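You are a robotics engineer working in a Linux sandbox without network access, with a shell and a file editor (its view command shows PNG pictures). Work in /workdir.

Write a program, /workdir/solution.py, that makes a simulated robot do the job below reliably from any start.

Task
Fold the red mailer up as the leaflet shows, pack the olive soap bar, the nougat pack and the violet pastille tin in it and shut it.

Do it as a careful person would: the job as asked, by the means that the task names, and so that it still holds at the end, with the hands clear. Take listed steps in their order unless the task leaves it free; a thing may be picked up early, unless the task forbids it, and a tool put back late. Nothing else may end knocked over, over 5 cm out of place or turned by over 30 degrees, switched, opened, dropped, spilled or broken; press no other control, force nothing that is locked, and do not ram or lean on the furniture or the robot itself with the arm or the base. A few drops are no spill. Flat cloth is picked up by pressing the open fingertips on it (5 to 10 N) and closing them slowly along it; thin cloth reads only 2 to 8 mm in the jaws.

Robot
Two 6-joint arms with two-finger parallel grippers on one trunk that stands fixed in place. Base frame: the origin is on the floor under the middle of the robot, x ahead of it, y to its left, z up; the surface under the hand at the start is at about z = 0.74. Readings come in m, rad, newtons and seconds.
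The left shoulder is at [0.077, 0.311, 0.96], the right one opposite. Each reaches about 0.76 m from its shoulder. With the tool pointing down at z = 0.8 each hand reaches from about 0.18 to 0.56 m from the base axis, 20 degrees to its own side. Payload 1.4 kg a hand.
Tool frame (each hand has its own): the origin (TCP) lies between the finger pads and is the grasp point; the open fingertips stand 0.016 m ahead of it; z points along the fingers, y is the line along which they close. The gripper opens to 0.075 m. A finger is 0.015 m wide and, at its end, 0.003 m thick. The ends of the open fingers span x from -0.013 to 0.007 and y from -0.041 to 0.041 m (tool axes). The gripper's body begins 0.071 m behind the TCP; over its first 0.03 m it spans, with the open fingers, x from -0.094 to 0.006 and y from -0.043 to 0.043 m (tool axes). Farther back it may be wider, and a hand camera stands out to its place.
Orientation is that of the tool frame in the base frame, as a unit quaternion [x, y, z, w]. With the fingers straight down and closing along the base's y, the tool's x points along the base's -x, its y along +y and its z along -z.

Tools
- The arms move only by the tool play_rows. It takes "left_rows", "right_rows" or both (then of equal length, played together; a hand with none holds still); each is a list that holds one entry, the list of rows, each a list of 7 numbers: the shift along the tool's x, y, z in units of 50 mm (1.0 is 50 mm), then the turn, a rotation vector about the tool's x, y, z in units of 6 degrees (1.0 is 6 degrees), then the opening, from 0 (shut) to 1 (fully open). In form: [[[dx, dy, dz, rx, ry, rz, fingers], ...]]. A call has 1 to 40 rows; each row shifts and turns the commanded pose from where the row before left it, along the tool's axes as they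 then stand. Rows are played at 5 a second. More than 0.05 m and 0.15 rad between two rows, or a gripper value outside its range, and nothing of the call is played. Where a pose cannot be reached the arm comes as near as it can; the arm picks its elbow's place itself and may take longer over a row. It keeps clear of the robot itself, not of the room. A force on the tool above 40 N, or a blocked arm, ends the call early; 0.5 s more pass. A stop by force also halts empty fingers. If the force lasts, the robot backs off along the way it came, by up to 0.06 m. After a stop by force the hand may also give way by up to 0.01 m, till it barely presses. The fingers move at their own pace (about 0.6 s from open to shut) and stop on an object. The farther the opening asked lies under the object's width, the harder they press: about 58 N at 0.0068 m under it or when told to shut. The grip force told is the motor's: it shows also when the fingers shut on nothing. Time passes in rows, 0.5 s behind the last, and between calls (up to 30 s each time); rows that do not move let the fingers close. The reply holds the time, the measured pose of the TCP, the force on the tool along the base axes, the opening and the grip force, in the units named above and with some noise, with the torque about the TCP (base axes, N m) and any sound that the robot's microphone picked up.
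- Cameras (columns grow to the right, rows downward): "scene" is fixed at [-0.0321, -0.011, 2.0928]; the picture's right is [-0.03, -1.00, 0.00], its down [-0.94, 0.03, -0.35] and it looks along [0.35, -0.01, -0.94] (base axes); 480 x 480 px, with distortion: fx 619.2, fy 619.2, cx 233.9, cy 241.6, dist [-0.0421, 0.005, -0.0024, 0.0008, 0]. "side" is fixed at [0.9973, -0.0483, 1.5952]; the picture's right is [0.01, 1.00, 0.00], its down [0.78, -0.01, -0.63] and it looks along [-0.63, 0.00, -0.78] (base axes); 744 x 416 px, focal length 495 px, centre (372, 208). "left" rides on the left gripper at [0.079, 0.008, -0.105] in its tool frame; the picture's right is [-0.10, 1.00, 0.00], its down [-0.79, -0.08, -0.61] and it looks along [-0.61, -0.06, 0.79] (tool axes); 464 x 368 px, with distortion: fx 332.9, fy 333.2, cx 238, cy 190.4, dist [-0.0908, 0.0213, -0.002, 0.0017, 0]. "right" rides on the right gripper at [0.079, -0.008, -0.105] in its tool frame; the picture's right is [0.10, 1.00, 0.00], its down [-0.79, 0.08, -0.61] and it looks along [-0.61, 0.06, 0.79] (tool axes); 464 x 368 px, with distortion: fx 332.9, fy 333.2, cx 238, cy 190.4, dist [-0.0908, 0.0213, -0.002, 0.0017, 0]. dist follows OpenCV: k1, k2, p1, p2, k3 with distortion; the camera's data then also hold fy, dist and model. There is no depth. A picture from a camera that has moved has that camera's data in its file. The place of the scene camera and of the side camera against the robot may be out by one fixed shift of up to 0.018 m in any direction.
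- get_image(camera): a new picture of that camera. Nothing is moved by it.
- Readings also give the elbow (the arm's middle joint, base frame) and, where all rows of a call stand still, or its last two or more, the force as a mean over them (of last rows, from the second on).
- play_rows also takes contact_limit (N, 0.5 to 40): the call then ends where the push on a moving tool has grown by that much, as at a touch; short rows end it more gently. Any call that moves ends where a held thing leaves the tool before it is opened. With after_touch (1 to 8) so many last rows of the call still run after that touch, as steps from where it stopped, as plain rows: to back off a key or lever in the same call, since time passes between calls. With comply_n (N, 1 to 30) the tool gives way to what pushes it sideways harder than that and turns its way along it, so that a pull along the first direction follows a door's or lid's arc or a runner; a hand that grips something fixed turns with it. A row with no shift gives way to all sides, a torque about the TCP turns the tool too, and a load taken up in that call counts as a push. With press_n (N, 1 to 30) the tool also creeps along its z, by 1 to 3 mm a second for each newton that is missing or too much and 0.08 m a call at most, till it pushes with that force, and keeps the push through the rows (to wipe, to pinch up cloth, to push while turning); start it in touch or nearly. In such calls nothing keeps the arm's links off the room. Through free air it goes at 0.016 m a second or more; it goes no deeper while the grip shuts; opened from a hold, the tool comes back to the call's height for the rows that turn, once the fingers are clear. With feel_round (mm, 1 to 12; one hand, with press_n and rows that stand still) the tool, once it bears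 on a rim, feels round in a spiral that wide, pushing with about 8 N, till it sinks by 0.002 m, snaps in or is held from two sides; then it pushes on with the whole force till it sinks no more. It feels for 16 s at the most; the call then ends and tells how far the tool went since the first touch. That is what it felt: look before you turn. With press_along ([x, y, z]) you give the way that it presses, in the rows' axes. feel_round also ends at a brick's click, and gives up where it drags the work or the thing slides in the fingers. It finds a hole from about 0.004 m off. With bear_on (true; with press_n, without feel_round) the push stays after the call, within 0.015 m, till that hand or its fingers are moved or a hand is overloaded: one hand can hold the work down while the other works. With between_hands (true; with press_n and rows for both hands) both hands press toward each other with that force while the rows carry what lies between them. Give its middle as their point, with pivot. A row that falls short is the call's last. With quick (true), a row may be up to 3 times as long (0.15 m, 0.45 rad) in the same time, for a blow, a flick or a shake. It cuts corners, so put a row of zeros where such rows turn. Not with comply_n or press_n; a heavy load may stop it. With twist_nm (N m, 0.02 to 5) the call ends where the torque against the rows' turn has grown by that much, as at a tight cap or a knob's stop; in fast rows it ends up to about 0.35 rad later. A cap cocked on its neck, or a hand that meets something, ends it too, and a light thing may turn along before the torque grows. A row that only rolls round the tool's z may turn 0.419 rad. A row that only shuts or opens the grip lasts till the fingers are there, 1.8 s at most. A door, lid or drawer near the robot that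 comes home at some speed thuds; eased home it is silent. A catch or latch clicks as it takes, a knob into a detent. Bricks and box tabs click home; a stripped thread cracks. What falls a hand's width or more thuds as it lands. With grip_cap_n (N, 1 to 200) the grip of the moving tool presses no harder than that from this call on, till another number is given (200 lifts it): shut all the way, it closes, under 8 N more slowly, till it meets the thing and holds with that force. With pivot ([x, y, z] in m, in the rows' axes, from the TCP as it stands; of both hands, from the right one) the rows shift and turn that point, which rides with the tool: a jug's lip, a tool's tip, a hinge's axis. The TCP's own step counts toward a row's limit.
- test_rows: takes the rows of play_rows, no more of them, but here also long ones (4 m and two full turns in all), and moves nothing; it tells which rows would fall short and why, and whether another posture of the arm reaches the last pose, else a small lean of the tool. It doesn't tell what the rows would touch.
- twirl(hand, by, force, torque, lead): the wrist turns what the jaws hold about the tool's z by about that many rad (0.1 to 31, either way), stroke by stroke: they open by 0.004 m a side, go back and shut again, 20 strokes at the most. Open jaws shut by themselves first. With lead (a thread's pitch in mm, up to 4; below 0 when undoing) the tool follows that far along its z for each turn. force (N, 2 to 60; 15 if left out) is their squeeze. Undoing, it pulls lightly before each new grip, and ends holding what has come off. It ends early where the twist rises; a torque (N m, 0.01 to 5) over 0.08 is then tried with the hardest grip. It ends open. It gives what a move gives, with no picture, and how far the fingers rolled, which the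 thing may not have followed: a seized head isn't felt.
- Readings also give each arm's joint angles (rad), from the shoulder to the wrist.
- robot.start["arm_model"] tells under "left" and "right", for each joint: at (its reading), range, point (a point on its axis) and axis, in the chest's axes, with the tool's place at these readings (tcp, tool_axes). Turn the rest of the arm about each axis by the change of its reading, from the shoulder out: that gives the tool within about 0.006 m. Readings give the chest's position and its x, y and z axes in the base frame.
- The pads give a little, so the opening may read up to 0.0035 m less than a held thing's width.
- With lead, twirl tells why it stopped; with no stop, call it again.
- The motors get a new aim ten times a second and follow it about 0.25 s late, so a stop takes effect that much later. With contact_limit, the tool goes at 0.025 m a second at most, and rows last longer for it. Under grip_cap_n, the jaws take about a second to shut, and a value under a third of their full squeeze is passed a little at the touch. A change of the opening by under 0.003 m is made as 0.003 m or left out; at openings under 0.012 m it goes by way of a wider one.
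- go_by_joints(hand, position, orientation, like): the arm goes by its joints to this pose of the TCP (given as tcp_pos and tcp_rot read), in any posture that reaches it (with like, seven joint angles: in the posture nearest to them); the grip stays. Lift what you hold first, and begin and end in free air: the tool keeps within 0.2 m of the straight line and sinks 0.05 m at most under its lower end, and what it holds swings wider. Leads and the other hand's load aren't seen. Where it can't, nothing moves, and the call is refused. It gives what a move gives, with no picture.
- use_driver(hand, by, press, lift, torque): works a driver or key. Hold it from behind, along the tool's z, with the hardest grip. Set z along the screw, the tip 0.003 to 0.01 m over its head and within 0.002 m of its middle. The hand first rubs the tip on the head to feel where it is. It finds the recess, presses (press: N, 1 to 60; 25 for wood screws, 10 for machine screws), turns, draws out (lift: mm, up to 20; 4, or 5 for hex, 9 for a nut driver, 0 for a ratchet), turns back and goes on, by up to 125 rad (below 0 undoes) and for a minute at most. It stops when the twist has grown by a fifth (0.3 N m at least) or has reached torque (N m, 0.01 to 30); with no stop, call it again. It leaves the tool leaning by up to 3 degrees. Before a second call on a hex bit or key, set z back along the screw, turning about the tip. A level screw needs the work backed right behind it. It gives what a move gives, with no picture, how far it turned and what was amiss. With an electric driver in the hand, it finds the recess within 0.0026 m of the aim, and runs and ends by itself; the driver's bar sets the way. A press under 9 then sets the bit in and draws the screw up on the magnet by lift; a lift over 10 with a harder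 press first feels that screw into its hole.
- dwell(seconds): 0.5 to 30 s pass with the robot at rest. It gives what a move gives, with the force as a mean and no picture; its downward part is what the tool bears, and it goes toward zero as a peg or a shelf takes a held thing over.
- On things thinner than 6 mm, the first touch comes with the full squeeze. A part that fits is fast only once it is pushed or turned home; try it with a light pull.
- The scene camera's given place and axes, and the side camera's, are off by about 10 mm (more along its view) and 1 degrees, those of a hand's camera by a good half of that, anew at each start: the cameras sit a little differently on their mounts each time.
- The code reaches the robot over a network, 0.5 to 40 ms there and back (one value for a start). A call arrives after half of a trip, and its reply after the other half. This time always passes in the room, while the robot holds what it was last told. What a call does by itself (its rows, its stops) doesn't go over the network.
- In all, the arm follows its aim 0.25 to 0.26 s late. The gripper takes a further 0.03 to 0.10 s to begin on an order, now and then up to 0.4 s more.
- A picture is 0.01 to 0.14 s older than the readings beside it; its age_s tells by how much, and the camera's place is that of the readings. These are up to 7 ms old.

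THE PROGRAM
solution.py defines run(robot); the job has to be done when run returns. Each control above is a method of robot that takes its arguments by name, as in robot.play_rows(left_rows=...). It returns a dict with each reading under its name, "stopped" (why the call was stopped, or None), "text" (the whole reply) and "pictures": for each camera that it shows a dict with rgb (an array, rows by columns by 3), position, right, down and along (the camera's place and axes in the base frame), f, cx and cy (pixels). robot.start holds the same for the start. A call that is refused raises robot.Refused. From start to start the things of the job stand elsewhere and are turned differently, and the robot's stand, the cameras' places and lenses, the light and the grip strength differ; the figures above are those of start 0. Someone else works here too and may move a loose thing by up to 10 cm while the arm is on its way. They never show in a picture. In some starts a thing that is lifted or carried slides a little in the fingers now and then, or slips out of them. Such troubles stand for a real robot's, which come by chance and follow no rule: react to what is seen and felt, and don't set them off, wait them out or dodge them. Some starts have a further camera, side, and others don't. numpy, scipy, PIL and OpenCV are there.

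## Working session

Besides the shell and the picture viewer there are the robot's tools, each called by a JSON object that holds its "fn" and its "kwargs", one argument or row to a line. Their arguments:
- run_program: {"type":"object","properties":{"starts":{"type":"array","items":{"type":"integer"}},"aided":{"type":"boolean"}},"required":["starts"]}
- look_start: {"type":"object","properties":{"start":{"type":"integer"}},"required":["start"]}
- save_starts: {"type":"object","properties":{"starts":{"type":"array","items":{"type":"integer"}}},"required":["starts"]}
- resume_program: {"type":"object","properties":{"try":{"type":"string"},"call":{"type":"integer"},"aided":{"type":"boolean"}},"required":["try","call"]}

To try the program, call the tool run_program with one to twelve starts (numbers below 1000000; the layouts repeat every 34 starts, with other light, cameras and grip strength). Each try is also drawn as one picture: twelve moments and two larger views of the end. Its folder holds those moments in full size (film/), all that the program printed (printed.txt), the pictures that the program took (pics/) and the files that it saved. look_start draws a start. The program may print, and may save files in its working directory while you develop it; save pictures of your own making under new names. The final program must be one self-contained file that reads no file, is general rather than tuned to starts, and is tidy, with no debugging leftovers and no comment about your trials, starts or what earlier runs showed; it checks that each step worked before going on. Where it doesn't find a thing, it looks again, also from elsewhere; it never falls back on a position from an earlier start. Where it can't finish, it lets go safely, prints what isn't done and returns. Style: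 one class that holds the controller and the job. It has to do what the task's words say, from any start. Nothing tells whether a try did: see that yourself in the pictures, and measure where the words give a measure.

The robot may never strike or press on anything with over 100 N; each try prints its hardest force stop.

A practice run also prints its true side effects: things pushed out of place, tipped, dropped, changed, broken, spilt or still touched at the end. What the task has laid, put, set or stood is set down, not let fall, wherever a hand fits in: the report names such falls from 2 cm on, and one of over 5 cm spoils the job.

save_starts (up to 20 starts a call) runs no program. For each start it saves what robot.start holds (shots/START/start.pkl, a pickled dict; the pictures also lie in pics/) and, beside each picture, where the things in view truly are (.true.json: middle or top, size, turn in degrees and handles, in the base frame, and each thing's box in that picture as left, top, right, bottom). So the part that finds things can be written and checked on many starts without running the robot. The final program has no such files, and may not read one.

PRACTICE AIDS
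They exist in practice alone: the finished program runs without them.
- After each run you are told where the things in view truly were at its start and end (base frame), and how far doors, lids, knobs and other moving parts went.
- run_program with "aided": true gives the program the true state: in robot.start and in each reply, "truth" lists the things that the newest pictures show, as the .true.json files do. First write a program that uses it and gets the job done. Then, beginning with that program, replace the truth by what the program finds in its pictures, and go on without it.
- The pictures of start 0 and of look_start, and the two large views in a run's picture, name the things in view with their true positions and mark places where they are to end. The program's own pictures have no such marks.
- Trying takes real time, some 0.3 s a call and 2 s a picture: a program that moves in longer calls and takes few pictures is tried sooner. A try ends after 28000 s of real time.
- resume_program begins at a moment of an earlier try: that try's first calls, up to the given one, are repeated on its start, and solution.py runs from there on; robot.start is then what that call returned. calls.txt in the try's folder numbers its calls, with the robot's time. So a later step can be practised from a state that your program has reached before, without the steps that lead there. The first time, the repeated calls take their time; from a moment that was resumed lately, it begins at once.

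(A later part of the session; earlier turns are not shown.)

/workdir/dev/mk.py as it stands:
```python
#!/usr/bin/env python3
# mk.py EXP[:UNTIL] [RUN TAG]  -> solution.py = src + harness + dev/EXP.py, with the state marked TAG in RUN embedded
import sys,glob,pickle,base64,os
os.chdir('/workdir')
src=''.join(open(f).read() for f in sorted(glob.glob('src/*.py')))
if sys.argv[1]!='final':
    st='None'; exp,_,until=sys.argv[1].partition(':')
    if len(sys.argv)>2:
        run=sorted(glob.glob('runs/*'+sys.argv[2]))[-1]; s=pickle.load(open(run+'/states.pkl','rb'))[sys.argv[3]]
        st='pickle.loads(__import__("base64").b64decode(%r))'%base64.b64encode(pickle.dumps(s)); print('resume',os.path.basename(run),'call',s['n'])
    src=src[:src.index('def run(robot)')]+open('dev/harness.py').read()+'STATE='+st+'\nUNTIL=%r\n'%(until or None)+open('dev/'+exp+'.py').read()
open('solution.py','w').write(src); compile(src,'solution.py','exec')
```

```bash
cd /workdir && cat src/20_see.py src/30_cal.py
```

```text
    # ------------------------------------------------------------------ the mailer's model

    @staticmethod
    def rim_points():
        """For each panel, points along its outline with the way out of the panel at each."""
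        rim = {}
        for name, (_, _, _, outline) in PANELS.items():
            sense = np.sign(cv2.contourArea(outline[:, :2].astype('f'), oriented=True))
            points, ways = [], []
            for a, b in zip(outline, np.roll(outline, -1, axis=0)):
                length = np.linalg.norm(b - a)
                count = max(1, int(length / 0.004) - 1)
                points += [a + (b - a) * (i + 1) / (count + 1) for i in range(count)]
                ways += [sense * np.cross(b - a, [0, 0, 1]) / length] * count
            rim[name] = (np.array(points), np.array(ways))
        return rim

    def frames(self, box=None, fold=None):
        """For each panel, the rotation and shift that take points of the flat pattern to where they are.

        The floor's own angle is its tilt about the back crease."""
        box = self.box if box is None else box
        fold = fold or self.fold
        frames = {}
        for name, (parent, way, crease, _) in PANELS.items():
            if parent is None:
                axes, origin = turn('z', box[2]), np.array([box[0], box[1], TABLE + CARD / 2])
            else:
                axes, origin = frames[parent]
            bend = turn([way[1], -way[0], 0], fold[name])
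            frames[name] = (axes @ bend, origin + axes @ (crease * (way - bend @ way)))
        return frames

    def at(self, a, b, z):
        """A place of the mailer's frame in the base frame."""
        return np.array([self.box[0], self.box[1], TABLE]) + turn('z', self.box[2]) @ [a, b, z]

    # ------------------------------------------------------------------ pictures

    @staticmethod
    def stated_pose(picture):
        u, _, v = np.linalg.svd(np.array([picture['right'], picture['down'], picture['along']]).T)
        return np.array(picture['position']), u @ v

    def view(self, name, picture):
        """A picture with its camera's true pose and its colours as log ratios, which shade hardly changes."""
        light = cv2.GaussianBlur(picture['rgb'].astype('f'), (0, 0), 0.6) + 4
        red_green, green_blue = np.log(light[..., 0] / light[..., 1]), np.log(light[..., 1] / light[..., 2])
        wood = (red_green > 0.08) & (red_green < 0.5) & (green_blue > np.maximum(0.24, red_green - 0.03))
        colour = np.dstack([red_green, green_blue, np.log(light[..., 1])])
        if name not in self.wood or wood.mean() > 0.2:
            self.wood[name] = np.median(colour[wood], axis=0) if wood.any() else np.array([0.26, 0.41, 4.87])
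        view = dict(picture, name=name, light=light, red_green=red_green, ground=wood, colour=colour - self.wood[name],
                    red=(red_green > 0.56) & (red_green - green_blue > 0.3) & (green_blue > -0.2),
                    joints={hand: self.read_joints(hand) for hand in SIDE}, width={hand: self.width(hand) for hand in SIDE})
        self.place_camera(view)
        view['hidden'] = self.robot_mask(view)
        return view

    def robot_mask(self, view):
        """Where in a view the robot may be in the way."""
        mask = np.zeros(view['red'].shape, 'u1')
        cube = np.array(list(itertools.product((-1, 1), repeat=3)))
        parts = [cube * [0.17, 0.44, 0.03] + [0, 0, 0.845]]
        for hand, joints in view['joints'].items():
            tip, axes = self.true_pose(hand, joints)
            fingers = self.finger_points(view['width'][hand] / JAW)
            pieces = [fingers[fingers[:, 1] * side > 0] for side in (-1, 1)]
            if hand != view['name']:
                pieces += np.split(self.body_points(), [126, 158])
                chain = self.forward(hand, joints + self.offset[hand])[2]
                parts += [np.vstack([a + size * cube, b + size * cube])
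                          for a, b, size in zip(chain, chain[1:], (0.045, 0.036, 0.048, 0.038))]
            margin = 0.002 if hand == view['name'] else 0.007
            parts += [(tip + piece @ axes.T + margin * cube[:, None]).reshape(-1, 3) for piece in pieces]
        for points in parts:
            points = points[(points - view['place']) @ view['axes'][:, 2] > 0.03]
            if len(points) > 2:
                cv2.fillConvexPoly(mask, cv2.convexHull(np.round(self.project(view, points)).astype('i')), 1)
        return mask > 0

    def place_camera(self, view):
        name = view['name']
        tip, tool = self.true_pose(name, view['joints'][name]) if name in SIDE else (np.zeros(3), np.eye(3))
        view['place'], view['axes'] = tip + tool @ self.mount[name][0], tool @ self.mount[name][1]

    def look(self, name):
        return self.view(name, self.take(self.robot.get_image(camera=name))['pictures'][name])

    @staticmethod
    def project(view, points, pose=None):
        """Pixels of points; those behind the camera or far to its side come out well off the picture."""
        place, axes = pose or (view['place'], view['axes'])
        seen = (points - place) @ axes
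        depth = np.maximum(seen[..., 2], 0.005)
        x, y = np.clip(seen[..., 0] / depth, -5, 5), np.clip(seen[..., 1] / depth, -5, 5)
        k1, k2, p1, p2, k3 = view.get('dist', np.zeros(5))
        r2 = np.minimum(x * x + y * y, 1.5)
        radial = 1 + r2 * (k1 + r2 * (k2 + r2 * k3))
        x, y = x * radial + 2 * p1 * x * y + p2 * (r2 + 2 * x * x), y * radial + p1 * (r2 + 2 * y * y) + 2 * p2 * x * y
        return np.stack([view['f'] * x + view['cx'], view.get('fy', view['f']) * y + view['cy']], axis=-1)

    @staticmethod
    def sample(image, pixels):
        return map_coordinates(image.astype('f', copy=False), [pixels[..., 1], pixels[..., 0]], order=1)

    def from_above(self, view, image, xs, ys, height=0.0):
        """An image of the view laid out on a level plane, rows along x and columns along y."""
        x, y = np.meshgrid(xs, ys, indexing='ij')
        return self.sample(image, self.project(view, np.stack([x, y, np.full_like(x, TABLE + height)], axis=-1)))

    def silhouette(self, view, frames):
        """Where the mailer shows in a view, with its panels placed as in frames."""
        outlines = [PANELS[name][3] @ axes.T + origin for name, (axes, origin) in frames.items()]
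        mask = np.zeros(view['red'].shape, 'u1')
        if not outlines:
            return mask
        pixels = np.round(self.project(view, np.vstack(outlines)) * 8).astype('i')
        for polygon in np.split(pixels, np.cumsum([len(outline) for outline in outlines])[:-1]):
            cv2.fillPoly(mask, [polygon], 1, shift=3)
        return mask

    def edges(self, view, frames, reach):
        """Matches the model's outline with the nearest places, within reach pixels, where red gives way to table.

        Gives each match's panel, its point in the flat pattern, the pixel found and the edge's normal there."""
        names, flat, points, out = [], [], [], []
        for index, (name, (axes, origin)) in enumerate(frames.items()):
            rim, ways = self.rim[name]
            face = rim + [0, 0, np.sign((view['place'] - origin) @ axes[:, 2]) * CARD / 2]
            names.append(np.full(len(rim), index))
            flat.append(face)
            points.append(face @ axes.T + origin)
            out.append(np.stack([ways @ axes.T, np.cross(ways, [0, 0, 1]) @ axes.T], axis=1))
        names, flat, points, out = map(np.concatenate, (names, flat, points, out))
        pixels = self.project(view, points)
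        across, along = (self.project(view, points + 0.001 * out[:, i]) - pixels for i in (0, 1))
        normal = along[:, ::-1] * [1, -1] / (np.linalg.norm(along, axis=1)[:, None] + 1e-9)
        normal *= np.sign((normal * across).sum(axis=1))[:, None]
        mask = self.silhouette(view, frames)
        keep = ((pixels > 3) & (pixels < np.array(mask.shape[::-1]) - 4)).all(axis=1)
        keep &= (self.sample(mask, pixels + 3 * normal) < 0.3) & (self.sample(mask, pixels - 3 * normal) > 0.7)
        names, flat, pixels, normal = names[keep], flat[keep], pixels[keep], normal[keep]
        steps = np.arange(-reach - 4, reach + 4.1, 0.5)
        ray = pixels[:, None] + steps[None, :, None] * normal[:, None]
        shade, red, ground = (self.sample(view[key], ray) for key in ('red_green', 'red', 'ground'))
        drop = shade[:, 6:-10] - shade[:, 10:-6]
        score = drop * (red[:, 3:-13] > 0.5) * (np.maximum(ground[:, 12:-4], ground[:, 16:]) > 0.5)
        steps = steps[8:-8]
        best = np.clip((score * (1 - 0.3 * np.abs(steps) / reach)).argmax(axis=1), 1, len(steps) - 2)
        each = np.arange(len(best))
        low, peak, high = (drop[each, best + i] for i in (-1, 0, 1))
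        distance = steps[best] + 0.5 * np.clip((low - high) / np.minimum(2 * (low - 2 * peak + high), -1e-6), -1, 1)
        good = score[each, best] > 0.15
        return names[good], flat[good], (pixels + distance[:, None] * normal)[good], normal[good]

    def misfit(self, view, frames, matches, pose=None):
        """How many pixels each matched point of the model lies from its edge."""
        names, flat, pixels, normal = matches
        axes, origin = (np.array(part)[names] for part in zip(*frames.values()))
        points = np.einsum('nij,nj->ni', axes, flat) + origin
        return ((self.project(view, points, pose) - pixels) * normal).sum(axis=1)

    def find_blank(self, views):
        """Place and heading of the flat blank from scratch, and the share of it that shows red there."""
        cell, half = 0.004, 70
        xs, ys = np.arange(-0.1, 1.1, cell), np.arange(-0.8, 0.8, cell)
        evidence = np.mean([self.from_above(view, view['red'].astype('f') - view['ground'], xs, ys, CARD)
                            for view in views], axis=0).astype('f')
        best = (-np.inf, None)
        for heading in range(-180, 180, 4):
            shape = np.zeros((2 * half + 1,) * 2, 'u1')
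            for _, _, _, outline in PANELS.values():
                corners = (outline @ turn('z', heading).T)[:, 1::-1] / cell + half
                cv2.fillPoly(shape, [np.round(corners).astype('i')], 1)
            pattern = 2 * shape.astype('f') - cv2.dilate(shape, np.ones((13, 13), 'u1'))
            _, score, _, (j, i) = cv2.minMaxLoc(cv2.matchTemplate(evidence, pattern, cv2.TM_CCORR))
            if score > best[0]:
                best = (score, np.array([xs[i + half], ys[j + half], heading]),
                        evidence[i:i + 2 * half + 1, j:j + 2 * half + 1][shape > 0].mean())
        return best[1:]

    def fit_camera(self, view, reaches, slack):
        """Moves a view's camera, by about slack (m, rad), till the model fits; gives the fit's information matrix."""
        frames = self.frames()
        start = (view['place'], view['axes'])
        slack = np.repeat(slack, 3)
        change = np.zeros(6)

        def moved(change):
            return start[0] + change[:3], spin(change[3:]) @ start[1]

        for reach in reaches:
            matches = self.edges(view, frames, reach)
            noise = reach / 5
            change = least_squares(
                lambda x: np.r_[self.robust(self.misfit(view, frames, matches, moved(x)) / noise), x / slack],
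                change, x_scale=slack).x
            view['place'], view['axes'] = moved(change)
        error = self.misfit(view, frames, matches)
        slope = np.array([self.misfit(view, frames, matches, moved(change + 1e-6 * unit)) - error
                          for unit in np.eye(6)]) / 1e-6
        close = np.abs(error) < 1
        view['matched'], view['missed'] = close.sum(), (~close).sum()
        return slope[:, close] @ slope[:, close].T / 0.7 ** 2

    @staticmethod
    def robust(error):
        """Residuals whose squares grow only slowly for outliers."""
        return np.sign(error) * np.sqrt(np.log1p(error ** 2))

    # ------------------------------------------------------------------ calibrating on the flat blank

    @staticmethod
    def lean(yaw=0.0, pitch=0.0, roll=0.0):
        """Tool axes: at zero the fingers point down and close along y, with the camera toward the robot.

        Roll tips the pads so that the fingers point to the left; pitch points them away from the camera."""
        return turn('z', yaw) @ turn('x', roll) @ turn('y', -pitch) @ TOOL_DOWN

    def viewpoints(self, hand, count):
        """Poses as unlike each other as may be from which a hand's camera sees much of the blank."""
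        s = SIDE[hand]
        place, axes = self.mount[hand]
        rim = np.vstack([self.rim[name][0] @ frame.T + origin for name, (frame, origin) in self.frames().items()
                         if name not in ('floor', 'back', 'lid')])
        choices = []
        for yaw, (tilt, way), distance, a in itertools.product(
                range(-150, 61, 30), [(0, 0), (35, 0), (35, -50), (35, -100), (55, -100), (35, 60)],
                (0.22, 0.27, 0.32), (-0.02, 0.08)):
            tool = turn([np.sin(np.radians(s * way)), -np.cos(np.radians(way)), 0], tilt) @ self.lean(s * yaw)
            gaze = tool @ [-0.42, 0, 0.91]
            camera = self.at(a, 0, 0) - distance * gaze
            tip = camera - tool @ place
            joints, room = self.motor_joints(hand, tip, tool)
            seen = (rim - camera) @ tool @ axes
            x, y = seen[:, :2].T / np.maximum(seen[:, 2], 1e-3)
            shown = ((np.abs(x) < 0.65) & (y > -0.55) & (y < np.where(np.abs(x) < 0.2, 0.3, -0.05))).mean()
            if (room > 0.15 and gaze[2] < -0.6 and shown > 0.4 and tip[2] > TABLE + 0.09 and camera[0] > 0.22
                    and camera[2] > TABLE + 0.13 and 0.27 < tip[0] < 0.54 and s * tip[1] > -0.22):
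                choices.append((shown, joints, (tip, tool, 1.0)))
        chosen = [max(choices, key=lambda choice: choice[0])] if choices else []
        while 0 < len(chosen) < min(count, len(choices)):
            chosen.append(max(choices, key=lambda choice: choice[0] * min(
                np.linalg.norm((choice[1] - other[1]) * [1, 1, 1, 2, 2, 1]) for other in chosen)))
        route = chosen[:1]
        while len(route) < len(chosen):
            route.append(min((choice for choice in chosen if not any(choice is done for done in route)),
                             key=lambda choice: np.abs(choice[1] - route[-1][1]).max()))
        return [choice[2] for choice in route]

    def fingertips(self, views):
        """Pixels of the two open fingertips, where the pictures of one hand show them against colour."""
        colour = np.max([view['light'][..., 0] - view['light'][..., 2] for view in views], axis=0)
        grey = (colour < 0.45 * np.median(colour[:150])).astype('u1')
        found = []
        for y in (-0.039, 0.039):
            point = np.array([0.0045, y, 0.0])
            column, line = self.project(views[0], point, self.mount[views[0]['name']]).astype(int)
            window = cv2.morphologyEx(grey[line - 40:line + 50, column - 35:column + 35], cv2.MORPH_OPEN,
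                                      np.ones((3, 3), 'u1'))
            lines, columns = np.nonzero(window)
            if len(lines) > 100 and lines.min() > 2:
                found.append((point, np.array([columns[lines < lines.min() + 2].mean() + column - 35,
                                               lines.min() - 0.5 + line - 40])))
        return found

    def solve_calibration(self, shots, stated, tips):
        """Joint offsets, camera mounts and the blank's pose that best explain what the hands' cameras saw.

        A shot is a view, its camera's pose in the blank's frame and the whitener of that pose's error."""
        guess = self.box.copy()
        arm = np.r_[np.radians([0.6, 0.6, 0.6, 4, 1.5, 2.5]), [0.005] * 3, [0.007] * 3, [0.003] * 3, [0.008] * 2]
        slack = np.r_[arm, arm, 0.03, 0.03, 3]

        def apply(x):
            for hand, part in zip(SIDE, x[:-3].reshape(2, -1)):
                self.offset[hand] = part[:6]
                self.mount[hand] = (stated[hand][0] + part[6:9], spin(part[9:12]) @ stated[hand][1])
                # The readings are about right straight ahead of the shoulder, whatever the joints' offsets.
                ahead = np.array([0.35, 0.3 * SIDE[hand], 0.85])
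                tilt = spin([*part[15:], 0])
                tip = self.forward(hand, self.inverse(hand, ahead, TOOL_DOWN)[0] + part[:6])[0]
                self.base[hand] = (ahead + part[12:15] - tilt @ tip, tilt)
            self.box = guess + x[-3:]

        def errors(x):
            apply(x)
            heading, found = turn('z', self.box[2]), []
            for view, (place, axes), whitener in shots:
                self.place_camera(view)
                found.append(whitener @ np.r_[heading.T @ (view['place'] - self.at(0, 0, 0)) - place,
                                              spin_of(heading.T @ view['axes'] @ axes.T)])
            for view, point, pixel in tips:
                found.append((self.project(view, point, self.mount[view['name']]) - pixel) / 1.5)
            return np.concatenate(found)

        x = least_squares(lambda x: np.r_[errors(x), x / slack], np.zeros(len(slack)), x_scale=slack).x
        x = least_squares(lambda x: np.r_[3 * self.robust(errors(x) / 3), x / slack], x, x_scale=slack).x
        misfit = np.sqrt(np.mean(errors(x) ** 2))
        for hand in SIDE:
            self.goal[hand] = (*self.true_pose(hand, self.inverse(hand, *self.sent[hand])[0]), *self.goal[hand][2:])
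        return misfit

    def shot(self, view, rough):
        """A hand's view of the blank with the camera's pose against it, or None where too little of it shows."""
        if rough:
            seen, _ = self.find_blank([view])
            if abs(wrap(seen[2] - self.box[2])) < 15:
                back = turn('z', self.box[2] - seen[2])
                view['place'] = self.at(0, 0, 0) + back @ (view['place'] - [seen[0], seen[1], TABLE])
                view['axes'] = back @ view['axes']
        information = self.fit_camera(view, (30, 20, 12, 6, 3, 3), (0.015, 0.06))
        if view['matched'] < 60 or view['missed'] > 0.25 * view['matched']:
            return None
        heading = turn('z', self.box[2])
        both = np.kron(np.eye(2), heading)
        spread = both.T @ np.linalg.inv(information + np.eye(6)) @ both + np.diag([0.0007] * 3 + [0.002] * 3) ** 2
        return (view, (heading.T @ (view['place'] - self.at(0, 0, 0)), heading.T @ view['axes']),
                np.linalg.cholesky(np.linalg.inv(spread)).T)

    def calibrate(self):
        """Finds the blank, and on its known outline the true pose of both arms and of every camera."""
        stated = dict(self.mount)
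        self.park(*SIDE)
        fixed = [self.look(name) for name in self.fixed]
        self.box, _ = self.find_blank(fixed)
        shots, tips, close = [], [], []
        for hand in SIDE:
            views = []
            for pose in self.viewpoints(hand, 6):
                self.travel(hand, pose)
                views.append(self.look(hand))
                shot = self.shot(views[-1], rough=not any(done[0]['name'] == hand for done in shots))
                if shot:
                    shots.append(shot)
                    self.solve_calibration(shots, stated, tips)
            tips += [(views[0], *tip) for tip in self.fingertips(views)]
            close += views
            self.park(hand)
        misfit = self.solve_calibration(shots, stated, tips)
        for view in fixed:
            self.fit_camera(view, (20, 12, 6, 3, 3), (0.012, 0.015))
            self.mount[view['name']] = (view['place'], view['axes'])
        if misfit > 3 or any(sum(shot[0]['name'] == hand for shot in shots) < 3 for hand in SIDE):
            self.mount = stated
            raise Hindered('the cameras do not agree on the blank')
        for view in close:
            self.place_camera(view)
        for view in fixed + close:
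            view['hidden'] = self.robot_mask(view)
        self.survey(fixed + close)
        space = self.free_space(self.clutter())
        self.stations = {name: self.plan_station(name, space) for name in STATIONS}
```

```bash
cd /workdir && cat dev/full.py; cat dev/lg; python3 dev/mk.py full
```

```text
def experiment(J):
    J.until=UNTIL; J.do()
#!/usr/bin/env python3
# lg [RUN] [start] [fromstep]: compact logs, one line per step
import sys,glob,re,os
os.chdir('/workdir'); a=sys.argv[1:]; run=a[0] if a and a[0]!='.' else sorted(os.listdir('runs'))[-1][:3]
for d in sorted(glob.glob(f'runs/{run}_*')):
    if len(a)>1 and a[1]!='.' and d.split('start')[-1] not in a[1].split(','): continue
    t=open(d+'/log.txt').read(); t=re.sub(r'\n#\d+ (?![>!])',' | ',t); t=re.sub(r'(?<![\d])0\.','.',t); t=re.sub(' +',' ',t).replace('> ','')
    L=t.strip().split('\n')
    if len(a)>2: L=L[next((i for i,l in enumerate(L) if re.search(a[2],l)),len(L)-1):]
    print('==',d[5:]); print('\n'.join(l for l in L if not re.fullmatch(r'#\d+ \d+ finding [a-z ]+',l)))
```

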